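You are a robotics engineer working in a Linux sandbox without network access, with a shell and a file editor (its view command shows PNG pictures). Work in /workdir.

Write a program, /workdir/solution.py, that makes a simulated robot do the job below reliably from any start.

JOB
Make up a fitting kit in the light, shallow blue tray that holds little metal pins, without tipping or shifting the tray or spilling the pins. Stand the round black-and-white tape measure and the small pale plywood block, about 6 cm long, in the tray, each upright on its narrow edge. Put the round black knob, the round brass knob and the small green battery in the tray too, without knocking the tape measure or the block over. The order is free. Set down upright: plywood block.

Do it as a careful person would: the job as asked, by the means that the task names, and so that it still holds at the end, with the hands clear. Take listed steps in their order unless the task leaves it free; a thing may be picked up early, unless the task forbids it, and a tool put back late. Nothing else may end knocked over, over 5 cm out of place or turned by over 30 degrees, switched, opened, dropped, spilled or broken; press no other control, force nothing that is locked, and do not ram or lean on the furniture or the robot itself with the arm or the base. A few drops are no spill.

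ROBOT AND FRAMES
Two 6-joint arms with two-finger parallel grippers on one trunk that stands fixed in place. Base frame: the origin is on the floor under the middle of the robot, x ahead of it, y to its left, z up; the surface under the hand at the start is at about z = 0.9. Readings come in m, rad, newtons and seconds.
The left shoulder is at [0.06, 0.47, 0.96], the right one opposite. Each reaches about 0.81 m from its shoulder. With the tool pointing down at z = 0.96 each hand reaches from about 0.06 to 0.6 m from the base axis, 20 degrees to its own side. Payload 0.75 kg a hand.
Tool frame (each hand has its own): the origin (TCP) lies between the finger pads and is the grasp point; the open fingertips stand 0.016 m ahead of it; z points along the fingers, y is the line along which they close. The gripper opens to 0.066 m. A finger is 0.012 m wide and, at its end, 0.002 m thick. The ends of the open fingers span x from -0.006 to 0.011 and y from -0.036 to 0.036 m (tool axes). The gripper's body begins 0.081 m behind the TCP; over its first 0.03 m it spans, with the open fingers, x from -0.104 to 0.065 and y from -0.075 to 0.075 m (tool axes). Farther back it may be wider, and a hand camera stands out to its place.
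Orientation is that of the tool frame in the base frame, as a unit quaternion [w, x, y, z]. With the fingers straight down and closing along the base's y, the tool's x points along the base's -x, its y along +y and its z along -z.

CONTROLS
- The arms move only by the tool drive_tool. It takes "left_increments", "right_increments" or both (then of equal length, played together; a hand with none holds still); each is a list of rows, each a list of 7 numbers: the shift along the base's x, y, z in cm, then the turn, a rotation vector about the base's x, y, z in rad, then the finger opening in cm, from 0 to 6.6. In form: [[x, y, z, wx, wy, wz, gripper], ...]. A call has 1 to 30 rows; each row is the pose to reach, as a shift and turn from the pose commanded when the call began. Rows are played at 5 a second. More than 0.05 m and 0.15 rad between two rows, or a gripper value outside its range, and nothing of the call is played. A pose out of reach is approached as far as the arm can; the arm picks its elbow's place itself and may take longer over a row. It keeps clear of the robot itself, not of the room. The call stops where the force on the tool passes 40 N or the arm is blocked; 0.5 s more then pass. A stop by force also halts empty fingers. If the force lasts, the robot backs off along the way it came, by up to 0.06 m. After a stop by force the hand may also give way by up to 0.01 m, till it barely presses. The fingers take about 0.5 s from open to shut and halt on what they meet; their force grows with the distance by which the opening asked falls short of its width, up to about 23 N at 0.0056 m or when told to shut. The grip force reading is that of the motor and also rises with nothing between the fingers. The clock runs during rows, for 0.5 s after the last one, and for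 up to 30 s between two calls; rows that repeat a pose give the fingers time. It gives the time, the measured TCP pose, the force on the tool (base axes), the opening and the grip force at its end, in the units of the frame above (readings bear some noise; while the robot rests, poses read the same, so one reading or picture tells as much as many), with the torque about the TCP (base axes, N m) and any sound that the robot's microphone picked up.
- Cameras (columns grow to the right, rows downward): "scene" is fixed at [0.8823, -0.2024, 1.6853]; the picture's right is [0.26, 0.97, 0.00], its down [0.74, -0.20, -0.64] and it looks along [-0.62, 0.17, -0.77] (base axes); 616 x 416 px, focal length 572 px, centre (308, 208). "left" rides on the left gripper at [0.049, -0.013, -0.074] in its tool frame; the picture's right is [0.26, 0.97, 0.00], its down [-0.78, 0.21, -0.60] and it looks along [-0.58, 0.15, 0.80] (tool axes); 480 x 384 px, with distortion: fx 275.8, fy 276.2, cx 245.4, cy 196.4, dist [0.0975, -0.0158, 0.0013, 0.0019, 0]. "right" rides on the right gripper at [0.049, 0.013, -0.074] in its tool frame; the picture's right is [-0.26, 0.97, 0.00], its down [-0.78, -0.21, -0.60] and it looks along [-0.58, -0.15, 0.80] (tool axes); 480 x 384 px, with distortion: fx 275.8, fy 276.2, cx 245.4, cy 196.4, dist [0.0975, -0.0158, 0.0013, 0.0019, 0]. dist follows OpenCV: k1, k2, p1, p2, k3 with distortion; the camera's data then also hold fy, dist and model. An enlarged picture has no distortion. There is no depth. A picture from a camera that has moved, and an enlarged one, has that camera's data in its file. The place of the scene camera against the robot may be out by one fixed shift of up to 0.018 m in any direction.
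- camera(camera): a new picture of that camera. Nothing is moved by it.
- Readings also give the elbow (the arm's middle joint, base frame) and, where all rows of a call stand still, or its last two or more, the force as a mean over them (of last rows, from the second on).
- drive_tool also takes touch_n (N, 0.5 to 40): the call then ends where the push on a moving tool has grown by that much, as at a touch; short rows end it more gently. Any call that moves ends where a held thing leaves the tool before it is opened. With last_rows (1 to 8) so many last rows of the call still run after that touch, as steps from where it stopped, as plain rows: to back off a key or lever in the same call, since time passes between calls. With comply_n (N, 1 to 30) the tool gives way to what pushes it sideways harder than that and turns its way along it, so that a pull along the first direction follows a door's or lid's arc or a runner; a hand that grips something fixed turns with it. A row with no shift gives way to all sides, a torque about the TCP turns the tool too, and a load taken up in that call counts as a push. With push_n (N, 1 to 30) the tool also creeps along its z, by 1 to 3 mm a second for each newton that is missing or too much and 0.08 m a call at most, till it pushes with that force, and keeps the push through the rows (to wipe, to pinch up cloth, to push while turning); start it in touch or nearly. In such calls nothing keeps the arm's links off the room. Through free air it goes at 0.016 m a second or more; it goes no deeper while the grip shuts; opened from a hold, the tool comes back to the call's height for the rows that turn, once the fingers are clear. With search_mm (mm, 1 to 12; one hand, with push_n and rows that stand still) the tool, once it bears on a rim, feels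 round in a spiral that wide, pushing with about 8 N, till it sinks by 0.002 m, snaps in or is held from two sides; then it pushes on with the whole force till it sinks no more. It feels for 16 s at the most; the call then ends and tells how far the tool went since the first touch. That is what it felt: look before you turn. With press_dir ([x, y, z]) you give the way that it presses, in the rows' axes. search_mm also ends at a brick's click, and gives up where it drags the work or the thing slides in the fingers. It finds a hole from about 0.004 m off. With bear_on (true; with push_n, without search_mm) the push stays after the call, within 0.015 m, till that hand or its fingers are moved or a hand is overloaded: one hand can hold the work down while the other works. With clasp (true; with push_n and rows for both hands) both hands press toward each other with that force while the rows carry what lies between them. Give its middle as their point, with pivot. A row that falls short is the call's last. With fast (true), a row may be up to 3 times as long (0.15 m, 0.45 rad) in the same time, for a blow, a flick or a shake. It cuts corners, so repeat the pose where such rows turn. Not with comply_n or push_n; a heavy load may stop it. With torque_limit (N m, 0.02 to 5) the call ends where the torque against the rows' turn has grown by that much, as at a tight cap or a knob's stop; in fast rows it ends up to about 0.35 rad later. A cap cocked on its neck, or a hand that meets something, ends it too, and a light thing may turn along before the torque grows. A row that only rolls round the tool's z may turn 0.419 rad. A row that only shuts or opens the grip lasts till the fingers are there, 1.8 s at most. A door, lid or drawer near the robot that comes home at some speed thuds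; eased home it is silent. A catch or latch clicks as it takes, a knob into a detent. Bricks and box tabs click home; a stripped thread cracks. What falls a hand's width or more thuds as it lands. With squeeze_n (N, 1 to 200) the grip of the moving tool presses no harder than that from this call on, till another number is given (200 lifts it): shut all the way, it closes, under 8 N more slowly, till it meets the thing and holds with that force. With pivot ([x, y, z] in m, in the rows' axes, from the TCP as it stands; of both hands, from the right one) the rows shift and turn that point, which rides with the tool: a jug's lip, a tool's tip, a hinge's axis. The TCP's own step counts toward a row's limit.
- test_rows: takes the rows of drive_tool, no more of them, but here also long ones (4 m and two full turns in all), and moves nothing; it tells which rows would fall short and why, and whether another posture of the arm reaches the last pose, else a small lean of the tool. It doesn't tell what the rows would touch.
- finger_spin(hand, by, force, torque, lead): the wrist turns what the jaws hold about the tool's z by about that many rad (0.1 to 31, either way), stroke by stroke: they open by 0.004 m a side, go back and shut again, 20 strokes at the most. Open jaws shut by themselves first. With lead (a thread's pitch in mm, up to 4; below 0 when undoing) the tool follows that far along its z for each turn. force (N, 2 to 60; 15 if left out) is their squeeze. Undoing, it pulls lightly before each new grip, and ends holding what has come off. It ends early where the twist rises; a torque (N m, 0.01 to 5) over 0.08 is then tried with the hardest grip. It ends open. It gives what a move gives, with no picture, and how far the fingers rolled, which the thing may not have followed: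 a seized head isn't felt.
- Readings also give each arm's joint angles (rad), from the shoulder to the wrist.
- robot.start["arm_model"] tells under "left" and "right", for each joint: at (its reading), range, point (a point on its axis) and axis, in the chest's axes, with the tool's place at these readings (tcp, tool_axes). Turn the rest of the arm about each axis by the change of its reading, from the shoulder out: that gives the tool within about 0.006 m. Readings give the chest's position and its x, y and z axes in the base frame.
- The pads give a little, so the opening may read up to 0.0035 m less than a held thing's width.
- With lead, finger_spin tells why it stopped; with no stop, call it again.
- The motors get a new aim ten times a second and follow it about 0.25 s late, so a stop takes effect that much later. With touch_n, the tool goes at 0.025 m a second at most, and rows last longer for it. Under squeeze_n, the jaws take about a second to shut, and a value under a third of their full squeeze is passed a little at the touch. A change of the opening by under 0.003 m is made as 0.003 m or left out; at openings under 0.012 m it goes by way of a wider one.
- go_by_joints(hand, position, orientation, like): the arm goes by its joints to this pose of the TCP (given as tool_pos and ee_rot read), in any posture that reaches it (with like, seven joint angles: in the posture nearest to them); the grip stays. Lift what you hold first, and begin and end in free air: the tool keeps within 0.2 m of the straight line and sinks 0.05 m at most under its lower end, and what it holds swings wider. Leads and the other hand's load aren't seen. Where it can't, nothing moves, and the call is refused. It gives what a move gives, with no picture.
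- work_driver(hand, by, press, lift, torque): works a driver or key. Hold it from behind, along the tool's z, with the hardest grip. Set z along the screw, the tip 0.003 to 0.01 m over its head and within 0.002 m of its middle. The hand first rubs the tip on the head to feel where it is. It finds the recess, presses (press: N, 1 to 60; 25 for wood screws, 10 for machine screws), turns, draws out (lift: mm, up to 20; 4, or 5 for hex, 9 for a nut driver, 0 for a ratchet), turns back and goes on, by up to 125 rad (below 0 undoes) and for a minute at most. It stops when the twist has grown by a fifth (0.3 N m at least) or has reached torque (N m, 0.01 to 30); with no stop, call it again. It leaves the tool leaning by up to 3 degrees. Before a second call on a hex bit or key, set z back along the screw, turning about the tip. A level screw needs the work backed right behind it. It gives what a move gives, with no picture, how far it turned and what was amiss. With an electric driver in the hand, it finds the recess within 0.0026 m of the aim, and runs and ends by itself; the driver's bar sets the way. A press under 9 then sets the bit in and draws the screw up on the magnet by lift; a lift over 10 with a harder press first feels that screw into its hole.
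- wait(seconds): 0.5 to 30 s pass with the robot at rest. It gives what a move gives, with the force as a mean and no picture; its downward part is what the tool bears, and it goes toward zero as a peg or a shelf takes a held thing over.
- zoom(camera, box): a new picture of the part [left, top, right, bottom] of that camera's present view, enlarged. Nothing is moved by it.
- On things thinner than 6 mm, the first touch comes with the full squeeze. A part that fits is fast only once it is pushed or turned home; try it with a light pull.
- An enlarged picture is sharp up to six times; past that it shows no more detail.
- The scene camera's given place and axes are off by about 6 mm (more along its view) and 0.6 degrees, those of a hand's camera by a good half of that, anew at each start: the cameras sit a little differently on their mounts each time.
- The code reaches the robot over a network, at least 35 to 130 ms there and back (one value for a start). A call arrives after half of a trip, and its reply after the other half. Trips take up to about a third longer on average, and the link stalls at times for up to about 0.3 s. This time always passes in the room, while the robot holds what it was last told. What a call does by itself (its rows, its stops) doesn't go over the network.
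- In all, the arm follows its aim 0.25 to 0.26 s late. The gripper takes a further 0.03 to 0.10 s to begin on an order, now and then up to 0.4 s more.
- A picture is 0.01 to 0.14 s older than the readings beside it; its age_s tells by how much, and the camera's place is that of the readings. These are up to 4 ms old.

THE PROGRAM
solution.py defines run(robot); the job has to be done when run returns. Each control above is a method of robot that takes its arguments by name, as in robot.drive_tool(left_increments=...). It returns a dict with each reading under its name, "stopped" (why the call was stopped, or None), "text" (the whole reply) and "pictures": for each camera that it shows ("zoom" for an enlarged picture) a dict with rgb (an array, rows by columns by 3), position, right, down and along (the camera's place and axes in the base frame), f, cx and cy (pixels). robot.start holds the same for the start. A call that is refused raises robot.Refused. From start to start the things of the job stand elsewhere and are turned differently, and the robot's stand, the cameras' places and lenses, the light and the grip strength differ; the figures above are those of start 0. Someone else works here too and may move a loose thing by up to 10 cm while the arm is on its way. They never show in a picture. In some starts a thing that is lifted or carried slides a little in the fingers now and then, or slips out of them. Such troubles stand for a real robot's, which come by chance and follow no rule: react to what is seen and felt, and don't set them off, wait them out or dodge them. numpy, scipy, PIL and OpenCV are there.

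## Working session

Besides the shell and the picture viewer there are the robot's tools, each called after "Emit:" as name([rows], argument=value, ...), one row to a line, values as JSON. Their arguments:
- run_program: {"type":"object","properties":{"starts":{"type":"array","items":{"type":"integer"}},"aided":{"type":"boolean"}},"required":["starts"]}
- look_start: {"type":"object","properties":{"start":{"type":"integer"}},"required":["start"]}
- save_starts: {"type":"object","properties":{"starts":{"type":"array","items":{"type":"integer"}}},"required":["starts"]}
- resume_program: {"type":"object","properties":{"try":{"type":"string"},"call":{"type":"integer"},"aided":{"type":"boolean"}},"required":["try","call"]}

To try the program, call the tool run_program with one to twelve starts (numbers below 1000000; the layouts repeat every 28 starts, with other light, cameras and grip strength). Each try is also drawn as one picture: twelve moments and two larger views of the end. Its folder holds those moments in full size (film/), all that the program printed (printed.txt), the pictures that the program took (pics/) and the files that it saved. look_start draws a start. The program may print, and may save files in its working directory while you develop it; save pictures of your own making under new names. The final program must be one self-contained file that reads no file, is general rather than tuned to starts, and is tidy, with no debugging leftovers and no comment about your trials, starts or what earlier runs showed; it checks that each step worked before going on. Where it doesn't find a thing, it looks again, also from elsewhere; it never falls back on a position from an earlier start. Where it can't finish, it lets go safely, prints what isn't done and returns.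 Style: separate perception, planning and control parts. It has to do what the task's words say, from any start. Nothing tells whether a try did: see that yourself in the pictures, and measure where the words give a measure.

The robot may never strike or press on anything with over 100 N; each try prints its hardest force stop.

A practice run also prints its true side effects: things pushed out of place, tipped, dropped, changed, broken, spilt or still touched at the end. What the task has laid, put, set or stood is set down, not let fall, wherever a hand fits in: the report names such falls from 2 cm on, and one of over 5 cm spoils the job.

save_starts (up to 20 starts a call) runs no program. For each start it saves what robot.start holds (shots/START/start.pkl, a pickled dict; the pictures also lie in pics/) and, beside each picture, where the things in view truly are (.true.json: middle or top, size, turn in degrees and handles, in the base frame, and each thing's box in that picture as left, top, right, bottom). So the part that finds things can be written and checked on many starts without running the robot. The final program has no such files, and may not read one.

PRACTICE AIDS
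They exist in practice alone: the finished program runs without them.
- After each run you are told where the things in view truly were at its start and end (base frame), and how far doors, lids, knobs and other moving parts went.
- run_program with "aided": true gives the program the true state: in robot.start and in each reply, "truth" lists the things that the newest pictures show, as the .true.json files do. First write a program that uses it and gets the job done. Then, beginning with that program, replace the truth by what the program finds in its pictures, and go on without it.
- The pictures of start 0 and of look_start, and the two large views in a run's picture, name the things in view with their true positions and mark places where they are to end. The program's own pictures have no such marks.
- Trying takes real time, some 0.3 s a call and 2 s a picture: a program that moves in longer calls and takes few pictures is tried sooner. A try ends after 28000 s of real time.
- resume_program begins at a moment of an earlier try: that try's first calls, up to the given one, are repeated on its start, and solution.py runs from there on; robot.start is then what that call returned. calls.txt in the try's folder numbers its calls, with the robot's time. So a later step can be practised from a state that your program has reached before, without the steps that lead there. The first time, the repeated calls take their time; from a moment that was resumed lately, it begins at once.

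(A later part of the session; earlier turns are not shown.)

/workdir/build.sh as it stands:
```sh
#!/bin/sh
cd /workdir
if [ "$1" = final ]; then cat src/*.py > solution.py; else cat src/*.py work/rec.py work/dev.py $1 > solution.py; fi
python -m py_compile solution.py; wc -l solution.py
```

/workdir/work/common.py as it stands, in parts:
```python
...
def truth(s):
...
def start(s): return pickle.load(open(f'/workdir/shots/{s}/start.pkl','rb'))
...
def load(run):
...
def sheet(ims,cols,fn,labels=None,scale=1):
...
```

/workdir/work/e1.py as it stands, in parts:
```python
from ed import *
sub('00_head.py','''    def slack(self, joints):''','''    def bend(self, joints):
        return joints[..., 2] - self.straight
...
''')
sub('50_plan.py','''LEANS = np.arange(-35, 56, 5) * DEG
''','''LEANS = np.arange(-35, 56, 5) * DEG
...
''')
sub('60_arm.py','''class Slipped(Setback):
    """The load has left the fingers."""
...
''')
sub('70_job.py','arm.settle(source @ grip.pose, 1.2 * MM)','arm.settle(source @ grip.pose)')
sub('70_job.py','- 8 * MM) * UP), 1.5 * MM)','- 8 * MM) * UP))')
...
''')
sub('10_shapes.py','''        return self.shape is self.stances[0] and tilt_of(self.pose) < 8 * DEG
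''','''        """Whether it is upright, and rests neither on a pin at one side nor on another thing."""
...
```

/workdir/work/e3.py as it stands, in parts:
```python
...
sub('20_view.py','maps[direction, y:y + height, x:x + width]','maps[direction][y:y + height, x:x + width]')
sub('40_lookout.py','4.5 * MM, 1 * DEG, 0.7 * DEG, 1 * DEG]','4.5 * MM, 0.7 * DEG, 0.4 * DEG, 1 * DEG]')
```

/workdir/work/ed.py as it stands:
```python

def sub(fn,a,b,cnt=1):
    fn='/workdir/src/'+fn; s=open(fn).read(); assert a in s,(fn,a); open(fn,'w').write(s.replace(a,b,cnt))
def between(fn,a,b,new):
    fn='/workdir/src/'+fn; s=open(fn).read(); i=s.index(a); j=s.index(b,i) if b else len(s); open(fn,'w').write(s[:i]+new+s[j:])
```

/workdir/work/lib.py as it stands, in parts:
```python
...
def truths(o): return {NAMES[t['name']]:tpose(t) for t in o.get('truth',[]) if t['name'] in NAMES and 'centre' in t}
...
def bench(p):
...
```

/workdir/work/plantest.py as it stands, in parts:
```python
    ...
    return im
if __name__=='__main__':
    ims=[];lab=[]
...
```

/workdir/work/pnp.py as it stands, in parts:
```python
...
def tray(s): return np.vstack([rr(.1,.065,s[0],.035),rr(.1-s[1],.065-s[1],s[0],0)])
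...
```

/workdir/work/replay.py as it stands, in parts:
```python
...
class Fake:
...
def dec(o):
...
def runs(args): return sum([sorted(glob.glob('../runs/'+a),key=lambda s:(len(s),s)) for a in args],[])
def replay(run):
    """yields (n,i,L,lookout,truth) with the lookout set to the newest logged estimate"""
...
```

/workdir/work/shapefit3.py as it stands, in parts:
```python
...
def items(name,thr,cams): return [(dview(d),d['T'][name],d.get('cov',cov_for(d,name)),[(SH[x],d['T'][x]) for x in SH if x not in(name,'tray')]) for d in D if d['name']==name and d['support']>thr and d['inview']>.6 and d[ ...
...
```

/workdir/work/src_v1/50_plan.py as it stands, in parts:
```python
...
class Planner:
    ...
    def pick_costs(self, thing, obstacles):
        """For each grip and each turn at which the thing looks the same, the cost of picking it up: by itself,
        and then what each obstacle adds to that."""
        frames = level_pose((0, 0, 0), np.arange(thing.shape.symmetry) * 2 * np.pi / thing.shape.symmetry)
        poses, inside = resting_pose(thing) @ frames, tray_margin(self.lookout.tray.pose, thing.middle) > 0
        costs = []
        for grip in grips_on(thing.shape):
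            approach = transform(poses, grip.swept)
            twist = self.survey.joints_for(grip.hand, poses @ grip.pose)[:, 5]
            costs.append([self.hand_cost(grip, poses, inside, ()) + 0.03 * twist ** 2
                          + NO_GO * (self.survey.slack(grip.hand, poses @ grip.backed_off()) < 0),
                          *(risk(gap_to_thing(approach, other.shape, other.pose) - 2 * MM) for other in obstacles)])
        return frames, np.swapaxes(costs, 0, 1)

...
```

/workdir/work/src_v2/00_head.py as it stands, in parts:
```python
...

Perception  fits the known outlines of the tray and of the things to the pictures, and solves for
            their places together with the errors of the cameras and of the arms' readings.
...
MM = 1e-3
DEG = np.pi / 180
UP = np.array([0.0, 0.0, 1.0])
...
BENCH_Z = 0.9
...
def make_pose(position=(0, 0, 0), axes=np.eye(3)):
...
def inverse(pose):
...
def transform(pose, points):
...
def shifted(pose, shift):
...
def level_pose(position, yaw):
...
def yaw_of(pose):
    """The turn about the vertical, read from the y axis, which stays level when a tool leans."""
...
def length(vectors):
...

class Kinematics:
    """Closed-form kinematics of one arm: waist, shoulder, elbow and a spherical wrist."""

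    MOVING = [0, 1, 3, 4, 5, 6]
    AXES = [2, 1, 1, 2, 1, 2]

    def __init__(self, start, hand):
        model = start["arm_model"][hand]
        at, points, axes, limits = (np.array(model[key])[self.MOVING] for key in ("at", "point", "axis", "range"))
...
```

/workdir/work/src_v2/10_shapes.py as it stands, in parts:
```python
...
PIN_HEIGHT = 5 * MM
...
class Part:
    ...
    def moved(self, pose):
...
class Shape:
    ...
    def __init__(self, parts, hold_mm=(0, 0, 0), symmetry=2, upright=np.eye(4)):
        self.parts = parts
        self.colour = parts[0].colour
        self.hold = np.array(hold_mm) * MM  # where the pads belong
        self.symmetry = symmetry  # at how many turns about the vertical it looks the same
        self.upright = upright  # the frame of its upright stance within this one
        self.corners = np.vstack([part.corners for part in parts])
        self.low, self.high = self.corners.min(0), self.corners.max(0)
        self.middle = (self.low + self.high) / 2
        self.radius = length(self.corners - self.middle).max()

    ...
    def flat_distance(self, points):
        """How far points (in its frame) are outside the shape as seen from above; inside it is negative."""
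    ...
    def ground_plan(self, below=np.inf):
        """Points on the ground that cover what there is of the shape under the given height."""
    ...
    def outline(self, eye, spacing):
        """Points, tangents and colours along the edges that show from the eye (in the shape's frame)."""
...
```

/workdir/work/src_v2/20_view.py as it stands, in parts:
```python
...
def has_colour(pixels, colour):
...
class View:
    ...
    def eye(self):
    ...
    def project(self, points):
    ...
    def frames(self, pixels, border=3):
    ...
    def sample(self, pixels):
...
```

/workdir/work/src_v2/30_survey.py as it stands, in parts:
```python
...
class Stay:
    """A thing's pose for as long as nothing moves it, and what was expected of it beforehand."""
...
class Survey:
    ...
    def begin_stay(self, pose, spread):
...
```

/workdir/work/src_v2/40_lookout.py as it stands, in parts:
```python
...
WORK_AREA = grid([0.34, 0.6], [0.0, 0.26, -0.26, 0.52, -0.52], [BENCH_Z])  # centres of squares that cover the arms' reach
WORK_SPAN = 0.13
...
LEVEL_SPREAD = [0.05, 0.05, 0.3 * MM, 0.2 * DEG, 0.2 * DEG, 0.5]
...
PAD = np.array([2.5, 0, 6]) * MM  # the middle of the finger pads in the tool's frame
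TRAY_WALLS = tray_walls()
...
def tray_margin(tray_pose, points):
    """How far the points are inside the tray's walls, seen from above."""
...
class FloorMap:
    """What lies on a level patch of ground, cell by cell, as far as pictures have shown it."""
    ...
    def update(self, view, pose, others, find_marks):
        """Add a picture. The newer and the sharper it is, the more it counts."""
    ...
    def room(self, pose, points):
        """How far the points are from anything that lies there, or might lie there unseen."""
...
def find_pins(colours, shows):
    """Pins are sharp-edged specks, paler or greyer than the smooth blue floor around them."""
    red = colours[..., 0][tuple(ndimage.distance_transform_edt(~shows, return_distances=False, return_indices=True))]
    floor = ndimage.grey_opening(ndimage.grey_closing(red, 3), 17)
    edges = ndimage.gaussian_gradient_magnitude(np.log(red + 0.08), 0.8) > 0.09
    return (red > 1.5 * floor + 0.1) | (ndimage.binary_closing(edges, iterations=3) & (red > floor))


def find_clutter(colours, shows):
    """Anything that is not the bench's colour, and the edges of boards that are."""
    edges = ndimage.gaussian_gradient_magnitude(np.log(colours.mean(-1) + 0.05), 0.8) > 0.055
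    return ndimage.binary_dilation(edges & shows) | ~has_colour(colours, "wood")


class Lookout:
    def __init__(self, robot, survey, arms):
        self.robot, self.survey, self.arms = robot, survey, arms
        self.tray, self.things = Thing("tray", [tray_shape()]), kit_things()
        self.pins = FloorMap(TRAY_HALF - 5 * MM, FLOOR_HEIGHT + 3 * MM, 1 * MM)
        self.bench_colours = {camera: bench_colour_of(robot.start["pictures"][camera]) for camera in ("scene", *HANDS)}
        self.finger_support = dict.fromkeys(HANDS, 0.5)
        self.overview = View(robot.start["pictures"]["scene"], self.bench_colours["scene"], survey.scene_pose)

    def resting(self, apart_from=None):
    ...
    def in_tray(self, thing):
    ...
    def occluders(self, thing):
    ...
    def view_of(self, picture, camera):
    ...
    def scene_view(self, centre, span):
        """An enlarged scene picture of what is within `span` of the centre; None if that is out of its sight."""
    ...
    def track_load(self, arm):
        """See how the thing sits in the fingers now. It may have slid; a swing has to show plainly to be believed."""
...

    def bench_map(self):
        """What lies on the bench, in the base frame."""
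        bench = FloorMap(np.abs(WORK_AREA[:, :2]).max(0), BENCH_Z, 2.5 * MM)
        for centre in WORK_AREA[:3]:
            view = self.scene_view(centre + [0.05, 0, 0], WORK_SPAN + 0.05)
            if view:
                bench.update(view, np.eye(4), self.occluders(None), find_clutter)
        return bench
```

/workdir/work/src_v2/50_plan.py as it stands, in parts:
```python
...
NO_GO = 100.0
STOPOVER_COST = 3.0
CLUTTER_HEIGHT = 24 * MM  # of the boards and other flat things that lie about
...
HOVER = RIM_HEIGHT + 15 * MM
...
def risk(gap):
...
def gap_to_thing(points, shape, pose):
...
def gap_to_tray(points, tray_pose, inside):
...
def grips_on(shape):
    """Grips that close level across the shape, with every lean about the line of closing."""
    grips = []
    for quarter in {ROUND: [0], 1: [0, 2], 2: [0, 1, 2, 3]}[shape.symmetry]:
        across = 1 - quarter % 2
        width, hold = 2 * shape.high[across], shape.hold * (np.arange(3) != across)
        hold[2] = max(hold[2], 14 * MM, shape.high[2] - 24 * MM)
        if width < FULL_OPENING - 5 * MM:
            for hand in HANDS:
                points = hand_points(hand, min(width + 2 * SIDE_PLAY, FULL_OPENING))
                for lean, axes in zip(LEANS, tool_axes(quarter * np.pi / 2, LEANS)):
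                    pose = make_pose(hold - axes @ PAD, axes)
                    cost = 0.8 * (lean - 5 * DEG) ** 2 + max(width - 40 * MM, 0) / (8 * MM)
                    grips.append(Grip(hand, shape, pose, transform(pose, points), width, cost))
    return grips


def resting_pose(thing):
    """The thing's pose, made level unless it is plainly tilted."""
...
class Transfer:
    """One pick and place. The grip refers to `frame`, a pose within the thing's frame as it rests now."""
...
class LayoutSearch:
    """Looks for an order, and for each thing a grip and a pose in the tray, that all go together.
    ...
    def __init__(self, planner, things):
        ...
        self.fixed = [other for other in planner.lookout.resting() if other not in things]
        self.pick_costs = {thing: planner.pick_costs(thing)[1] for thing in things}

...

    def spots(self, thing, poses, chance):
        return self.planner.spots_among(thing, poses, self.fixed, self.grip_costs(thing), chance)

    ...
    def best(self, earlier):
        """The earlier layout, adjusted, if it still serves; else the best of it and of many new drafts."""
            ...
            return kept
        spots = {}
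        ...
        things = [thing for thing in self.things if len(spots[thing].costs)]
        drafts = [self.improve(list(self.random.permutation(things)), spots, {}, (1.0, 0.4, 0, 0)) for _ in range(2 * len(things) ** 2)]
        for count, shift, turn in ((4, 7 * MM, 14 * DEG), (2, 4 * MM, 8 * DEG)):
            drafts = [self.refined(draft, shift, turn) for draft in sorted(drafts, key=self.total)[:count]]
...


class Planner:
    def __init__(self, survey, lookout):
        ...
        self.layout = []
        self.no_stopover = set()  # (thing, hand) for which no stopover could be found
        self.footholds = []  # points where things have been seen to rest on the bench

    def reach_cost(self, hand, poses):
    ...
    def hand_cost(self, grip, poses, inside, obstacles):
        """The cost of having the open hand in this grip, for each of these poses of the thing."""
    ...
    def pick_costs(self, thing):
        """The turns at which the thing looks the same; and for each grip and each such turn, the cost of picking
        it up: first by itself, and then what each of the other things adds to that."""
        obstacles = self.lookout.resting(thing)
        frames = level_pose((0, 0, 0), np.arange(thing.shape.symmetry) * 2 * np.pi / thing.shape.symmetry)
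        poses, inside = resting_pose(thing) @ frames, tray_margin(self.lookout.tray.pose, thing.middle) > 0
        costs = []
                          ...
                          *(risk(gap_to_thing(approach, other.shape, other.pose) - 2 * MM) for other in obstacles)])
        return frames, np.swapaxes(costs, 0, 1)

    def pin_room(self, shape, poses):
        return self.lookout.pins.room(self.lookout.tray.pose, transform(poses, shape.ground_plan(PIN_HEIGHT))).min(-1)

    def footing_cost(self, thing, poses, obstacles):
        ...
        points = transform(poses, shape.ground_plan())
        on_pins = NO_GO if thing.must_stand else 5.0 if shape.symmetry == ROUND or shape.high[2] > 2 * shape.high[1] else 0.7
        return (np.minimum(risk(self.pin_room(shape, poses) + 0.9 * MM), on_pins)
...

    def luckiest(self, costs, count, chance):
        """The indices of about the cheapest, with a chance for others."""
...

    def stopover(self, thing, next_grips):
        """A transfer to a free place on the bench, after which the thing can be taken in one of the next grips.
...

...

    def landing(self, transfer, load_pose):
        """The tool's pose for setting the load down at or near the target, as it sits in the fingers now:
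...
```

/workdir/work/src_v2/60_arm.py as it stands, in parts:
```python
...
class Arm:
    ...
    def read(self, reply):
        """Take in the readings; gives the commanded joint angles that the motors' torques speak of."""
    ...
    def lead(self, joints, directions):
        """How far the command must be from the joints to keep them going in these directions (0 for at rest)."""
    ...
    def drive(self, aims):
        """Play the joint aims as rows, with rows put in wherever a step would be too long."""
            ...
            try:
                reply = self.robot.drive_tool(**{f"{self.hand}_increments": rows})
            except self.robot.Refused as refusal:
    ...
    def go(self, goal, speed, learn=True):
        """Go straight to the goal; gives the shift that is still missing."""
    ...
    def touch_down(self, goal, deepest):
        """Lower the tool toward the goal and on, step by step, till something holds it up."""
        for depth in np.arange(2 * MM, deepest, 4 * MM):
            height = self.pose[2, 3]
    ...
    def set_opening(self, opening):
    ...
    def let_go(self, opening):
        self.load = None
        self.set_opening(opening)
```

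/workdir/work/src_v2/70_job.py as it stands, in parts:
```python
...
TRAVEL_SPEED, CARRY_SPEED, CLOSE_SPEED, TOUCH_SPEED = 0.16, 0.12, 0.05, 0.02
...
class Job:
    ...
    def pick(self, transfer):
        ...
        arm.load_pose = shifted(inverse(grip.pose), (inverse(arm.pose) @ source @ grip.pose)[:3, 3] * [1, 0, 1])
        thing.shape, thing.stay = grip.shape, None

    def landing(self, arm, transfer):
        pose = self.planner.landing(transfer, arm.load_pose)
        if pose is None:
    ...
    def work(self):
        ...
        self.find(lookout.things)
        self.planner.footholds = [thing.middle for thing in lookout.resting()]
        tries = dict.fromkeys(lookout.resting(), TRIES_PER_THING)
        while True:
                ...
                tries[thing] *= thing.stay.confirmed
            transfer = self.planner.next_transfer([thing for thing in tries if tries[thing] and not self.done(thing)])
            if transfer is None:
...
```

View /workdir/work/p1.png

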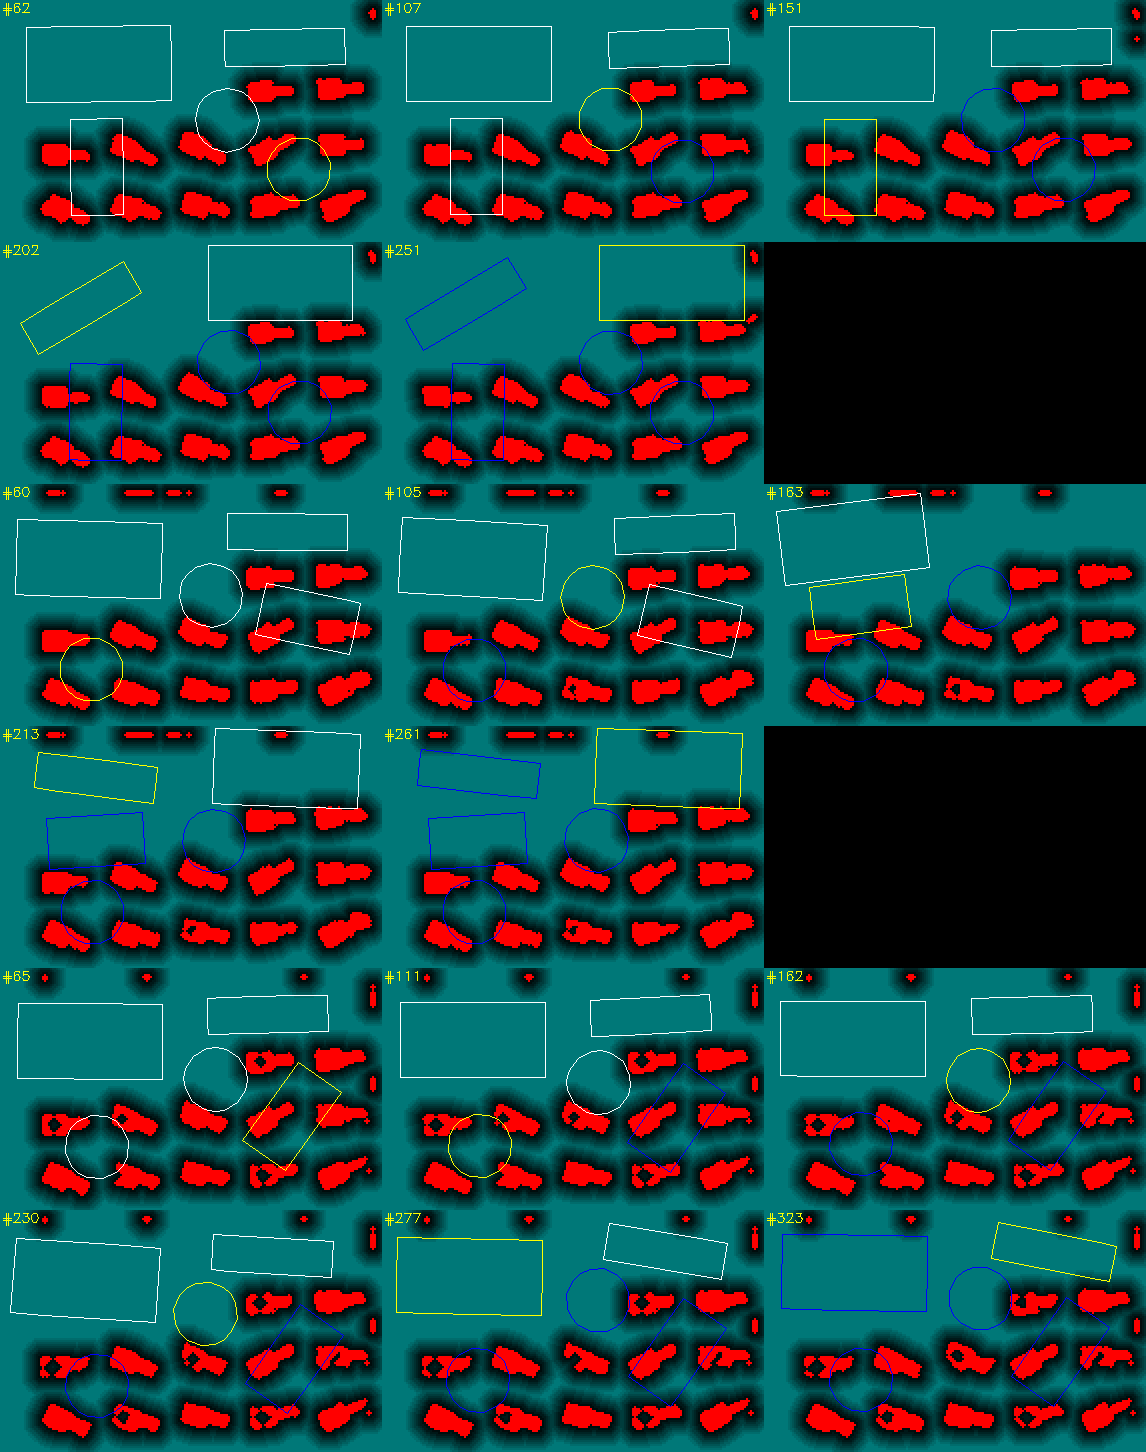

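```bash
cd /workdir/work && cat > e4.py <<'EOF'
from ed import *
sub('00_head.py','''class Kinematics:''','''def depth_within(outline, points):
    """How far the points lie within the convex hull of the outline, seen from above; outside it is negative."""
    sides = ConvexHull(outline[:, :2]).equations
    return -(points[..., :2] @ sides[:, :2].T + sides[:, 2]).max(-1)


class Kinematics:''')
sub('50_plan.py','''        return self.lookout.pins.room(self.lookout.tray.pose, transform(poses, shape.ground_plan(PIN_HEIGHT))).min(-1)
''','''        """How far the shape's foot is from the nearest pin; negative if it covers one."""
        foot = shape.ground_plan(PIN_HEIGHT)
        return (self.lookout.pins.room(self.lookout.tray.pose, transform(poses, foot)) - depth_within(foot, foot)).min(-1)
''')
sub('50_plan.py','''    """Grips that close level across the shape, with every lean about the line of closing."""''','''    """Grips that close level across the shape, with every lean about the line of closing.
    Unless the hand leans so far that it needs the height, they go deep, which leaves the thing room to slide."""''')
sub('50_plan.py','''        hold[2] = max(hold[2], 14 * MM, shape.high[2] - 24 * MM)
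''','')
sub('50_plan.py','''                    pose = make_pose(hold - axes @ PAD, axes)
''','''                    depth = np.interp(lean, [35 * DEG, 45 * DEG], [7 * MM, 0])
                    hold[2] = max(shape.hold[2] - depth, 14 * MM, shape.high[2] - 24 * MM)
                    pose = make_pose(hold - axes @ PAD, axes)
''')
sub('40_lookout.py','''    """Pins are sharp-edged specks, paler or greyer than the smooth blue floor around them."""''','''    """Pins are sharp-edged specks, paler or greyer than the smooth blue floor, and wider than the glints along its walls."""''')
sub('40_lookout.py','''    return (red > 1.5 * floor + 0.1) | (ndimage.binary_closing(edges, iterations=3) & (red > floor))
''','''    specks = (red > 1.5 * floor + 0.1) | (ndimage.binary_closing(edges, iterations=3) & (red > floor))
    return ndimage.binary_dilation(np.pad(specks[9:-9, 9:-9], 9), iterations=9, mask=specks)
''')
sub('60_arm.py','np.arange(2 * MM, deepest, 4 * MM)','np.arange(1.5 * MM, deepest, 3 * MM)')
sub('60_arm.py','''        self.load = None
        self.set_opening(opening)''','''        """Stop pressing, so that the hand stays where it is, and open the fingers."""
        self.load = None
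        self.drive([self.joints + self.lead(self.joints, np.zeros(6))] * 2)
        self.set_opening(opening)''')
sub('70_job.py','''        thing.shape, thing.stay = grip.shape, None
''','''        thing.shape, thing.stay = grip.shape, None
        arm.go(shifted(arm.pose, HOVER * UP), CLOSE_SPEED)
        self.lookout.track_load(arm)
''')
EOF
python e4.py && cat > world.py <<'EOF'
from replay import *
def world(run):
    """job as it stood before the first transfer, with pins re-mapped and logged zooms for the bench"""
    g=replay(run)
    for n,i,L,lk,T in g:
        if L[i][1].get('tag')=='track': break
    job=lk.job; Z=[(k['box'],dec(o)) for nm,k,o in L[:i] if nm=='zoom'][:10]; keep={h:(a.joints,a.width) for h,a in job.arms.items()}
    lk.robot.zoom=lambda camera,box: min(Z,key=lambda z:np.abs(np.subtract(z[0],box)).sum())[1]
    for j,(nm,k,o) in enumerate(L[:i]):
        if nm=='drive_tool':
            for a in job.arms.values(): a.read(o)
        if nm=='camera' or (nm=='zoom' and L[j+1][1].get('name')=='tray' and L[j+1][1].get('tag')=='confirm'):
            lk.pins.update(lk.view_of(list(dec(o)['pictures'].values())[0],k['camera']),lk.tray.pose,lk.occluders(None),find_pins)
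    job.planner.footholds=[t.middle for t in lk.resting()]
    return job
if __name__=='__main__':
    ims=[];pm=[]
    for run in runs(sys.argv[1:]):
        job=world(run); lk=job.lookout; b=lk.bench_map(); im=np.zeros(b.seen.shape+(3,),np.float32)
        for c in WORK_AREA[:3]:
            v=lk.scene_view(c+[.05,0,0],WORK_SPAN+.05); u=v.project(b.cells); m=v.frames(u); im[m]=v.sample(u)[m]
        im=np.clip(im*170,0,255); im[b.distances==0]=im[b.distances==0]*.6+[90,0,0]; im=np.uint8(im)[::1][280:,40:-40].copy()
        H=np.vstack([transform(lk.tray.pose,TRAY_WALLS.corners),*job.planner.footholds]); px=((H[:,:2]+b.half_size)/b.step-[280,40])[:,::-1].astype(np.int32)
        cv2.polylines(im,[cv2.convexHull(px)],True,(0,255,0),1); cv2.putText(im,run[8:],(2,12),0,.45,(255,255,0),1); ims.append(im)
        pm.append(np.repeat(np.uint8((lk.pins.distances==0)*200+30).T[...,None],3,2))
    sheet(ims,4,'p.png'); sheet(pm,6,'p1.png')
EOF
python world.py '009_*'
```

```text
(no output)
```

View /workdir/work/p.png

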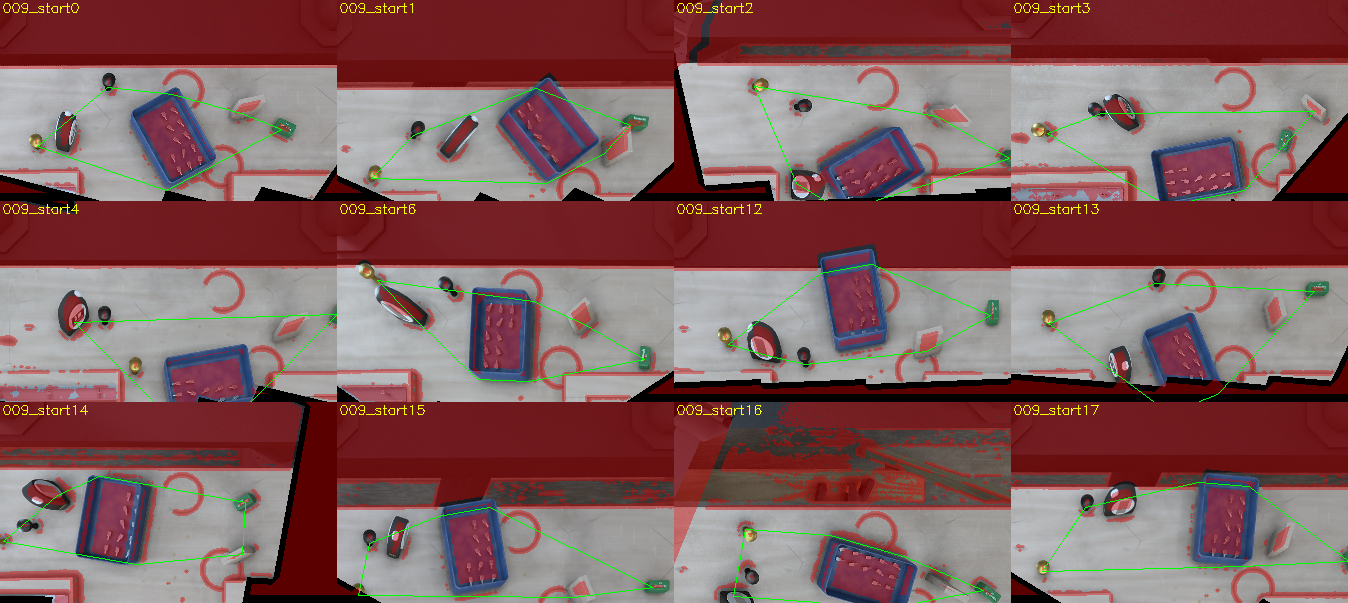

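View /workdir/work/p1.png

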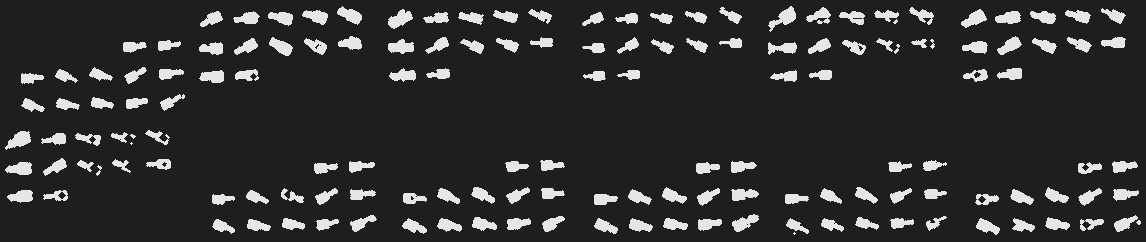

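```bash
cd /workdir/work && cat > e5.py <<'EOF'
from ed import *
between('40_lookout.py','def find_clutter','class Lookout','''def find_clutter(colours, shows):
    """Anything that is not the bench's colour, and the edges of boards that are. Thin stains don't count."""
    grey = ndimage.grey_closing(colours.mean(-1), 4)
    edges = ndimage.gaussian_gradient_magnitude(np.log(grey + 0.05), 0.8) > 0.05
    return ndimage.binary_dilation(edges & shows) | ~has_colour(colours, "wood") | (grey < 0.6)


''')
sub('50_plan.py','STOPOVER_COST = 3.0','STOPOVER_COST = 1.5')
between('50_plan.py','''        self.pick_costs = {thing''','    def spots(self','''        self.pick_costs = {thing: planner.pick_costs(thing) for thing in things}
        self.stopovers = {thing: planner.stopovers(thing, thing.shape) for thing in things}

    def total(self, layout):
        return sum(step.cost for step in layout) + NO_GO * (len(self.things) - len(layout))

    def grip_costs(self, thing, later=()):
        """What it costs to get the thing into each grip, at once or after a stopover, while the later things still wait."""
        counted = [True] + [other in self.fixed or other in later for other in self.planner.lookout.resting(thing)]
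        return np.minimum(self.pick_costs[thing][counted].sum(0).min(1), [cost for cost, _ in self.stopovers[thing]])

    def transfer_for(self, step):
        """The transfer that takes this step, or the stopover that has to come before it."""
        index = grips_on(step.thing.shape).index(step.grip)
        costs = self.pick_costs[step.thing].sum(0)[index]
        detour_cost, detour = self.stopovers[step.thing][index]
        if detour_cost < costs.min():
            return detour
        return Transfer(step.thing, step.thing.shape.like_turns[costs.argmin()], step.grip, step.pose, True)

''')
sub('10_shapes.py','''        self.upright = upright ''','''        self.like_turns = level_pose((0, 0, 0), np.arange(symmetry) * 2 * np.pi / symmetry)
        self.upright = upright ''')
sub('50_plan.py','''        self.no_stopover = set()  # (thing, hand) for which no stopover could be found
        self.footholds = []  # points where things have been seen to rest on the bench
''','')
sub('50_plan.py','''        """The turns at which the thing looks the same; and for each grip and each such turn, the cost of picking
        it up: first by itself, and then what each of the other things adds to that."""''','''        """For each grip and each turn at which the thing looks the same, the cost of picking it up:
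        first by itself, and then what each of the other things adds to that."""''')
sub('50_plan.py','''        frames = level_pose((0, 0, 0), np.arange(thing.shape.symmetry) * 2 * np.pi / thing.shape.symmetry)
        poses, inside = resting_pose(thing) @ frames, ''','''        poses, inside = resting_pose(thing) @ thing.shape.like_turns, ''')
sub('50_plan.py','return frames, np.swapaxes(costs, 0, 1)','return np.swapaxes(costs, 0, 1)')
between('50_plan.py','    def stopover(self','    def landing(self','''    def bench_places(self, thing, shape):
        """Poses on the free bench, among the places where things have stood or nearer the robot, and their costs."""
        lookout = self.lookout
        known = np.vstack([transform(lookout.tray.pose, TRAY_WALLS.corners), *(stay.pose[:3, 3] for stay in self.survey.stays)])
        known = np.vstack([known, known - [0.1, 0, 0]])
        places = self.random.uniform([*known[:, :2].min(0), BENCH_Z], [*known[:, :2].max(0), BENCH_Z], (8000, 3))
        places = places[depth_within(known, places) > 0]
        poses = level_pose(places, self.random.uniform(-np.pi, np.pi, len(places)))
        points = transform(poses, shape.ground_plan())
        room = np.maximum(lookout.bench.room(np.eye(4), points), 25 * MM - thing.shape.flat_distance(transform(inverse(thing.pose), points)))
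        costs = (risk(room.min(-1) / 2 - 3 * MM) + risk(gap_to_tray(points, lookout.tray.pose, False) / 3)
                 + sum(risk(gap_to_thing(points, other.shape, other.pose) / 3) for other in lookout.resting(thing))
                 + 2 * length(places - thing.middle) + 2 * length(places - lookout.tray.middle) + 2 * length(places[:, :2]))
        kept = self.luckiest(costs, 600, 0.5)
        return poses[kept], costs[kept]

    def stopovers(self, thing, shape):
        """For each grip on the shape: the cost of getting the thing into it by way of a free place on the bench,
        and the transfer to that place. If the shape is the upright stance of a thing that lies, this stands it up."""
        others, (poses, costs) = self.lookout.resting(thing), self.bench_places(thing, shape)
        frame = np.eye(4) if shape is thing.shape else thing.shape.upright
        firsts, arrivals = [], []
        for grip, picks in zip(grips_on(thing.shape), self.pick_costs(thing).sum(0)):
            grip = replace(grip.moved(inverse(frame)), shape=shape)
            if picks.min() < NO_GO and grip.pose[2, 2] < -0.55:
                firsts.append((thing.shape.like_turns[picks.argmin()] @ frame, grip))
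                arrivals.append(STOPOVER_COST + costs + picks.min() + grip.cost + self.hand_cost(grip, poses, False, others))
        if not np.size(arrivals):
            return [(NO_GO, None)] * len(grips_on(shape))
        options = []
        for grip in grips_on(shape):
            totals = arrivals + self.hand_cost(replace(grip, points=grip.swept), poses, False, others)
            first, place = np.unravel_index(totals.argmin(), totals.shape)
            options.append((totals.min(), Transfer(thing, *firsts[first], poses[place], False)))
        return options

    def next_transfer(self, things):
        """What to do next toward having these things in the tray; None if nothing can be done for any."""
        things = [thing for thing in things if grips_on(thing.shape)]
        fallen = [thing for thing in things if thing.must_stand and thing.shape is not thing.stances[0]]
        for thing in fallen:
            cost, transfer = min(self.stopovers(thing, thing.stances[0]), key=lambda option: option[0])
            if cost < NO_GO:
                return transfer
        search = LayoutSearch(self, [thing for thing in things if thing not in fallen])
        self.layout = search.best([step for step in self.layout if step.thing in search.things])
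        return search.transfer_for(self.layout[0]) if self.layout else None

''')
between('40_lookout.py','    def bench_map(self):',None,'''    def map_bench(self):
        """See anew what lies on the bench."""
        self.bench = FloorMap(np.abs(WORK_AREA[:, :2]).max(0), BENCH_Z, 2.5 * MM)
        for centre in WORK_AREA[:3]:
            view = self.scene_view(centre + [0.05, 0, 0], WORK_SPAN + 0.05)
            if view:
                self.bench.update(view, np.eye(4), self.occluders(None), find_clutter)
''')
sub('40_lookout.py','''        self.bench_colours = {''','''        self.bench = None
        self.bench_colours = {''')
sub('70_job.py','''        self.planner.footholds = [thing.middle for thing in lookout.resting()]
''','')
sub('70_job.py','''            transfer = self.planner.next_transfer(''','''            lookout.map_bench()
            transfer = self.planner.next_transfer(''')
EOF
python e5.py && sed -i 's/    job.planner.footholds=.*/    lk.map_bench(); job.survey.stays=[t.stay for t in lk.resting()]/; s/b=lk.bench_map()/b=lk.bench/; s/\*job.planner.footholds/*[t.middle for t in lk.resting()]/' world.py && cat > plantest.py <<'EOF'
from world import *
import resource
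SN={'tray':'tray','tape measure':'tape','black knob':'blk','brass knob':'brs','plywood block':'ply','battery':'bat'}
def play(lk,pl,rng,verbose=True):
    out=[]; t0=time.time(); todo=lambda:[t for t in lk.resting() if not (lk.in_tray(t) and (t.stands or not t.must_stand))]
    for _ in range(14):
        tr=pl.next_transfer(todo())
        if tr is None: break
        g=tr.grip; ld=pl.landing(tr,inverse(g.pose)) if setattr(tr.thing,'stay',None) is None else 0
        out.append(f"{SN[tr.thing.name]}-{g.hand[0]}{round(np.arccos(-g.pose[2,2])/DEG)}{'W' if g.width>.04 else ''}"+(f":{pl.layout[0].cost:.1f}" if tr.into_tray else f"@{tr.target[0,3]:.2f},{tr.target[1,3]:.2f}")+('' if ld is not None else ' NOLANDING'))
        P=(ld@inverse(g.pose)) if ld is not None else tr.target; P=level_pose(P[:3,3]+rng.normal(size=3)*[1.2e-3,1.2e-3,0],yaw_of(P)+rng.normal()*.015)
        tr.thing.shape=g.shape; tr.thing.stay=Stay(P,P,None,True)
    return ' '.join(out)+(f' LEFT {[t.name for t in todo()]}' if todo() else '')+f' ({time.time()-t0:.0f}s {resource.getrusage(0).ru_maxrss//1024}MB)'
def true_world(s):
    r=Fake(start(s)); sv=Survey(r.start); lk=Lookout(r,sv,{}); T=truths({'truth':truth(s)})
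    for t in [lk.tray]+lk.things:
        if t.name in T: t.shape=t.stances[0]; t.stay=sv.begin_stay(T[t.name],LEVEL_SPREAD)
    lk.pins=pickle.load(open('pinmap.pkl','rb'))
    lk.scene_view=lambda c,s:lk.overview; lk.map_bench()
    return lk,Planner(sv,lk)
if __name__=='__main__':
    for a in sys.argv[1:]:
        if a.isdigit(): lk,pl=true_world(int(a)); print(a,len(lk.resting()),play(lk,pl,np.random.default_rng(1)),flush=True)
        else:
            for run in runs([a]): job=world(run); print(run[8:],play(job.lookout,job.planner,np.random.default_rng(1)),flush=True)
EOF
(OMP_NUM_THREADS=1 python plantest.py '009_start?' > o1.txt 2>&1 &  OMP_NUM_THREADS=1 python plantest.py '009_start1?' > o2.txt 2>&1; wait); cat o1.txt o2.txt
```

```text
009_start0 blk-l40:1.0 brs-r25:1.3 ply-l40:2.0 bat-l20:1.5 tape-r20:0.3 (58s 243MB)
009_start1 bat-l15:0.8 brs-r5@0.36,-0.07 brs-l30:1.1 tape-l55:1.5 ply-l0:1.4 blk-r30:1.8 (48s 296MB)
009_start2 brs-r5@0.33,-0.04 brs-l45:1.4 bat-l30:1.5 blk-l30:2.7 ply-l45:1.4 tape-r40@0.39,-0.01 tape-l20:0.4 (70s 349MB)
009_start3 blk-r15@0.36,-0.03 blk-l45:1.9 bat-l30:1.6 brs-r0@0.33,-0.04 brs-l25:1.7 ply-l45:1.4 tape-r15@0.35,-0.01 tape-l25:0.6 (78s 417MB)
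009_start4 brs-r25@0.38,-0.01 brs-l45:1.4 blk-r0@0.35,-0.05 blk-l25:1.5 ply-l45:1.6 bat-l20:2.1 tape-r5@0.37,-0.06 tape-l30:2.2 (87s 417MB)
009_start6 bat-l30:0.9 brs-r25:2.0 blk-r5:1.8 tape-r45:1.1 ply-l15:2.0 (58s 417MB)
009_start12 brs-r35:1.1 bat-l15:0.8 ply-l40:1.1 blk-r30:1.6 tape-r20:0.8 (55s 243MB)
009_start13 blk-l25:1.2 bat-l35:1.9 brs-r30:5.2 ply-l45:2.1 tape-r30:0.6 (54s 283MB)
009_start14 brs-r20:0.8 bat-l30:2.3 ply-l45:1.9 blk-r0:0.3 tape-r5:1.6 (50s 315MB)
009_start15 bat-l15@0.41,0.07 bat-r35:1.0 blk-r15:1.0 brs-r40:2.2 tape-r20:2.5 ply-l45:4.8 (57s 347MB)
009_start16 ply-l40W:3.9 bat-l20:1.1 brs-r45:2.0 blk-r35:5.0 tape-r50:1.5 (40s 377MB)
009_start17 brs-r45:2.7 bat-l15:0.9 ply-l10:1.4 tape-l50:1.3 blk-r10@0.38,-0.04 blk-l20:0.9 (55s 432MB)
```

```bash
cd /workdir/work && ../build.sh && (OMP_NUM_THREADS=1 python plantest.py 5 7 8 9 10 11 18 19 > o1.txt 2>&1 &  OMP_NUM_THREADS=1 python plantest.py 20 21 22 23 24 25 26 27 > o2.txt 2>&1; wait); cat o1.txt o2.txt
```

```text
1898 solution.py
5 5 brs-r5:1.4 bat-l20:0.9 ply-l45:1.4 blk-r25:1.9 tape-r35:1.2 (50s 205MB)
7 5 bat-l25@0.32,-0.07 bat-r20:0.9 blk-r30:1.2 brs-r45:2.6 ply-r45:3.0 tape-r20:0.5 (68s 236MB)
8 5 blk-l25:0.6 bat-l20:1.7 brs-r5@0.32,-0.11 brs-l40:1.9 tape-r55:2.2 ply-l45:2.7 (64s 252MB)
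9 5 brs-r30:1.8 bat-l20:1.0 tape-r55:8.1 blk-l40:1.9 ply-l45:2.7 (70s 279MB)
10 5 blk-r40:1.4 ply-l40:1.2 brs-r30:1.3 tape-r30:0.8 bat-l15:2.0 (60s 306MB)
11 5 brs-r5:1.0 bat-l10:0.8 blk-l30:0.6 tape-r35:0.7 ply-l5:2.3 (60s 306MB)
18 5 blk-r30:0.7 bat-l35:1.7 tape-r50:1.6 ply-l45:2.6 brs-r5:1.8 (58s 317MB)
19 5 brs-r35:0.6 bat-l30:3.0 ply-l45:2.8 blk-r25:3.8 tape-r55:3.1 (48s 317MB)
20 5 brs-r10@0.39,-0.05 brs-l25:1.2 tape-r55:2.1 bat-l0:0.9 blk-l30:1.2 ply-l0:1.8 (68s 216MB)
21 5 brs-l45:4.0 bat-l20:1.6 blk-l25:1.6 ply-l40:3.3 tape-r40:3.4 (59s 247MB)
22 5 brs-r45:1.8 blk-r40:1.7 bat-l5@0.36,0.04 bat-r35:1.8 ply-l30@0.37,-0.02 ply-r45W:3.8 tape-r40:1.0 (71s 259MB)
23 5 bat-l30:1.3 brs-r35@0.36,0.09 brs-l5:3.8 blk-l25:1.3 ply-l45:3.0 tape-l50:1.7 (58s 278MB)
24 5 bat-l10:0.8 blk-r30:0.9 ply-l15W:2.8 brs-r20:1.6 tape-r15:0.3 (54s 282MB)
25 5 blk-l20:0.5 brs-r5@0.31,-0.11 brs-l40:1.8 bat-l20:1.6 tape-r55:2.5 ply-l5:2.3 (77s 283MB)
26 5 blk-r30:0.6 bat-l20:1.7 brs-r10:1.8 ply-l45W:3.6 tape-r15:0.3 (56s 302MB)
27 5 blk-r45:1.5 brs-r30:1.2 ply-l50:4.7 bat-l15:0.9 tape-r35:0.7 (49s 302MB)
```

```bash
cd /workdir/work && cat > pt2.py <<'EOF'
from plantest import *
def parts(pl,lay,i):
    s=lay[i]; lk=pl.lookout; P=s.pose[None]; g=s.grip; pts=transform(P,g.points); fp=transform(P,s.thing.shape.ground_plan())
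    d=dict(reach=pl.reach_cost(g.hand,P@g.pose)[0],pin=min(5,risk(pl.pin_room(s.thing.shape,P)+.9*MM)[0])*('bat' not in s.thing.name),wall=risk(tray_margin(lk.tray.pose,fp).min()),hwall=risk(gap_to_tray(pts,lk.tray.pose,True))[0],g=g.cost,
      oth=sum(risk(gap_to_thing(np.hstack([pts,fp]),o.thing.shape,o.pose))[0] for o in lay[:i]))
    return f"{SN[s.thing.name]}-{g.hand[0]}{round(np.arccos(-g.pose[2,2])/DEG)}:{s.cost:.1f}"+''.join(f'[{k}{v:.1f}]' for k,v in d.items() if v>1)
if __name__=='__main__':
  for a in sys.argv[1:]:
    for seed in range(3):
        lk,pl=true_world(int(a)); pl.random=np.random.default_rng(seed); t=time.time(); pl.next_transfer(lk.resting())
        print(a,f'{sum(s.cost for s in pl.layout):.1f}',*[parts(pl,pl.layout,i) for i in range(len(pl.layout))],round(time.time()-t),flush=True)
EOF
(OMP_NUM_THREADS=1 python pt2.py 9 19 21 > o1.txt 2>&1 &  OMP_NUM_THREADS=1 python pt2.py 13 16 27 > o2.txt 2>&1; wait); cat o1.txt o2.txt
```

```text
9 14.4 brs-r30:1.8 bat-l15:1.0 blk-l40:1.4 ply-l45:2.8[hwall1.4] tape-r55:7.4[wall1.4][hwall3.2][oth1.7] 33
9 12.3 brs-r45:1.1 bat-l20:1.7 tape-r50:2.2 ply-l45:3.0 blk-l20:4.2 31
9 11.0 bat-l15:1.0 blk-l40:1.3 brs-r30:4.6[pin1.1][hwall2.4] tape-r50:1.5 ply-l45:2.7 32
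19 13.6 brs-r35:0.6 bat-l30:3.0[hwall1.0] ply-l45:2.7[hwall1.3] blk-r25:4.4[pin2.3][hwall1.1] tape-r55:2.8 27
19 13.8 tape-r55:1.7 bat-l35:2.2 blk-r25:2.4 brs-r30:4.7[pin1.3][hwall2.4] ply-l45:2.8[hwall1.3] 29
19 13.0 tape-r55:1.7 bat-l35:1.9 blk-r20:2.5[pin1.0] brs-r25:3.6[pin1.7] ply-l45:3.2[hwall1.7] 30
21 13.5 brs-l45:4.0 bat-l20:1.6 blk-l25:1.8[pin1.1] ply-l35:2.2 tape-r40:3.9[oth1.0] 32
21 23.6 blk-l45:2.0 tape-l40:7.7[pin2.2][wall1.6] bat-l25:2.7[hwall1.1] ply-l25:2.5[oth1.1] brs-l20:8.7[pin5.0] 31
21 15.5 ply-l35:1.7 tape-l35:3.8 brs-l40:5.1[pin1.4] blk-l20:2.7[pin1.1] bat-l25:2.2 31
13 11.8 brs-r30:1.8 bat-l20:1.7 ply-l45:4.5[g2.9] tape-r30:0.9 blk-l30:2.8 31
13 11.1 bat-l20:1.6 brs-r40:0.9 blk-l30:2.7 ply-l50:5.1[g3.0] tape-r30:0.8 30
13 11.0 blk-l30:2.4 brs-r30:1.2 ply-l45:4.6[g2.9] bat-l20:1.8 tape-r25:0.9 29
16 14.9 brs-l40:4.5 bat-l20:1.1 blk-r30:5.5[reach1.5][pin2.0][hwall1.7] ply-l35:2.3[pin1.3] tape-r45:1.5 29
16 15.8 brs-r30:6.3[pin5.0] blk-r45:1.5 tape-r45:2.1 bat-l20:1.4 ply-l40:4.5[g2.8] 29
16 13.4 blk-r40:5.9[pin1.1][hwall4.2] bat-l20:1.1 brs-r45:2.1 ply-l35:3.3[g2.7] tape-r50:1.0 29
27 8.9 blk-r45:1.5 brs-r30:1.3 ply-l50:4.4[hwall1.3] bat-l15:1.1 tape-r35:0.7 28
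27 10.5 brs-r40:2.4[pin1.6] blk-r30:0.7 ply-l50:4.9[hwall1.6] bat-l15:1.0 tape-r35:1.5 29
27 10.0 bat-l35:1.4 brs-r35:1.8 ply-l50:3.9[pin1.1] blk-l35:1.6 tape-r35:1.3 28
```

```bash
cd /workdir/work && python - <<'EOF'
from ed import *
sub('50_plan.py','for _ in range(2 * len(things) ** 2)]','for _ in range(len(things) ** 3 + 2)]')
sub('50_plan.py','((4, 7 * MM, 14 * DEG), (2, 4 * MM, 8 * DEG))','((8, 7 * MM, 14 * DEG), (3, 4 * MM, 8 * DEG))')
sub('50_plan.py','NO_GO if thing.must_stand else 5.0 if','NO_GO if thing.must_stand else 4.0 if')
EOF
../build.sh; OMP_NUM_THREADS=1 python - <<'EOF'
from plantest import *
lk,pl=true_world(9); print(pl.next_transfer([])); print(play(lk,pl,np.random.default_rng(1)))
EOF
```

```text
1898 solution.py
None
bat-l15:1.0 blk-l40:1.4 ply-l40:2.7 tape-r50:0.9 brs-r5@0.33,-0.06 brs-l25:2.5 (79s 216MB)
```

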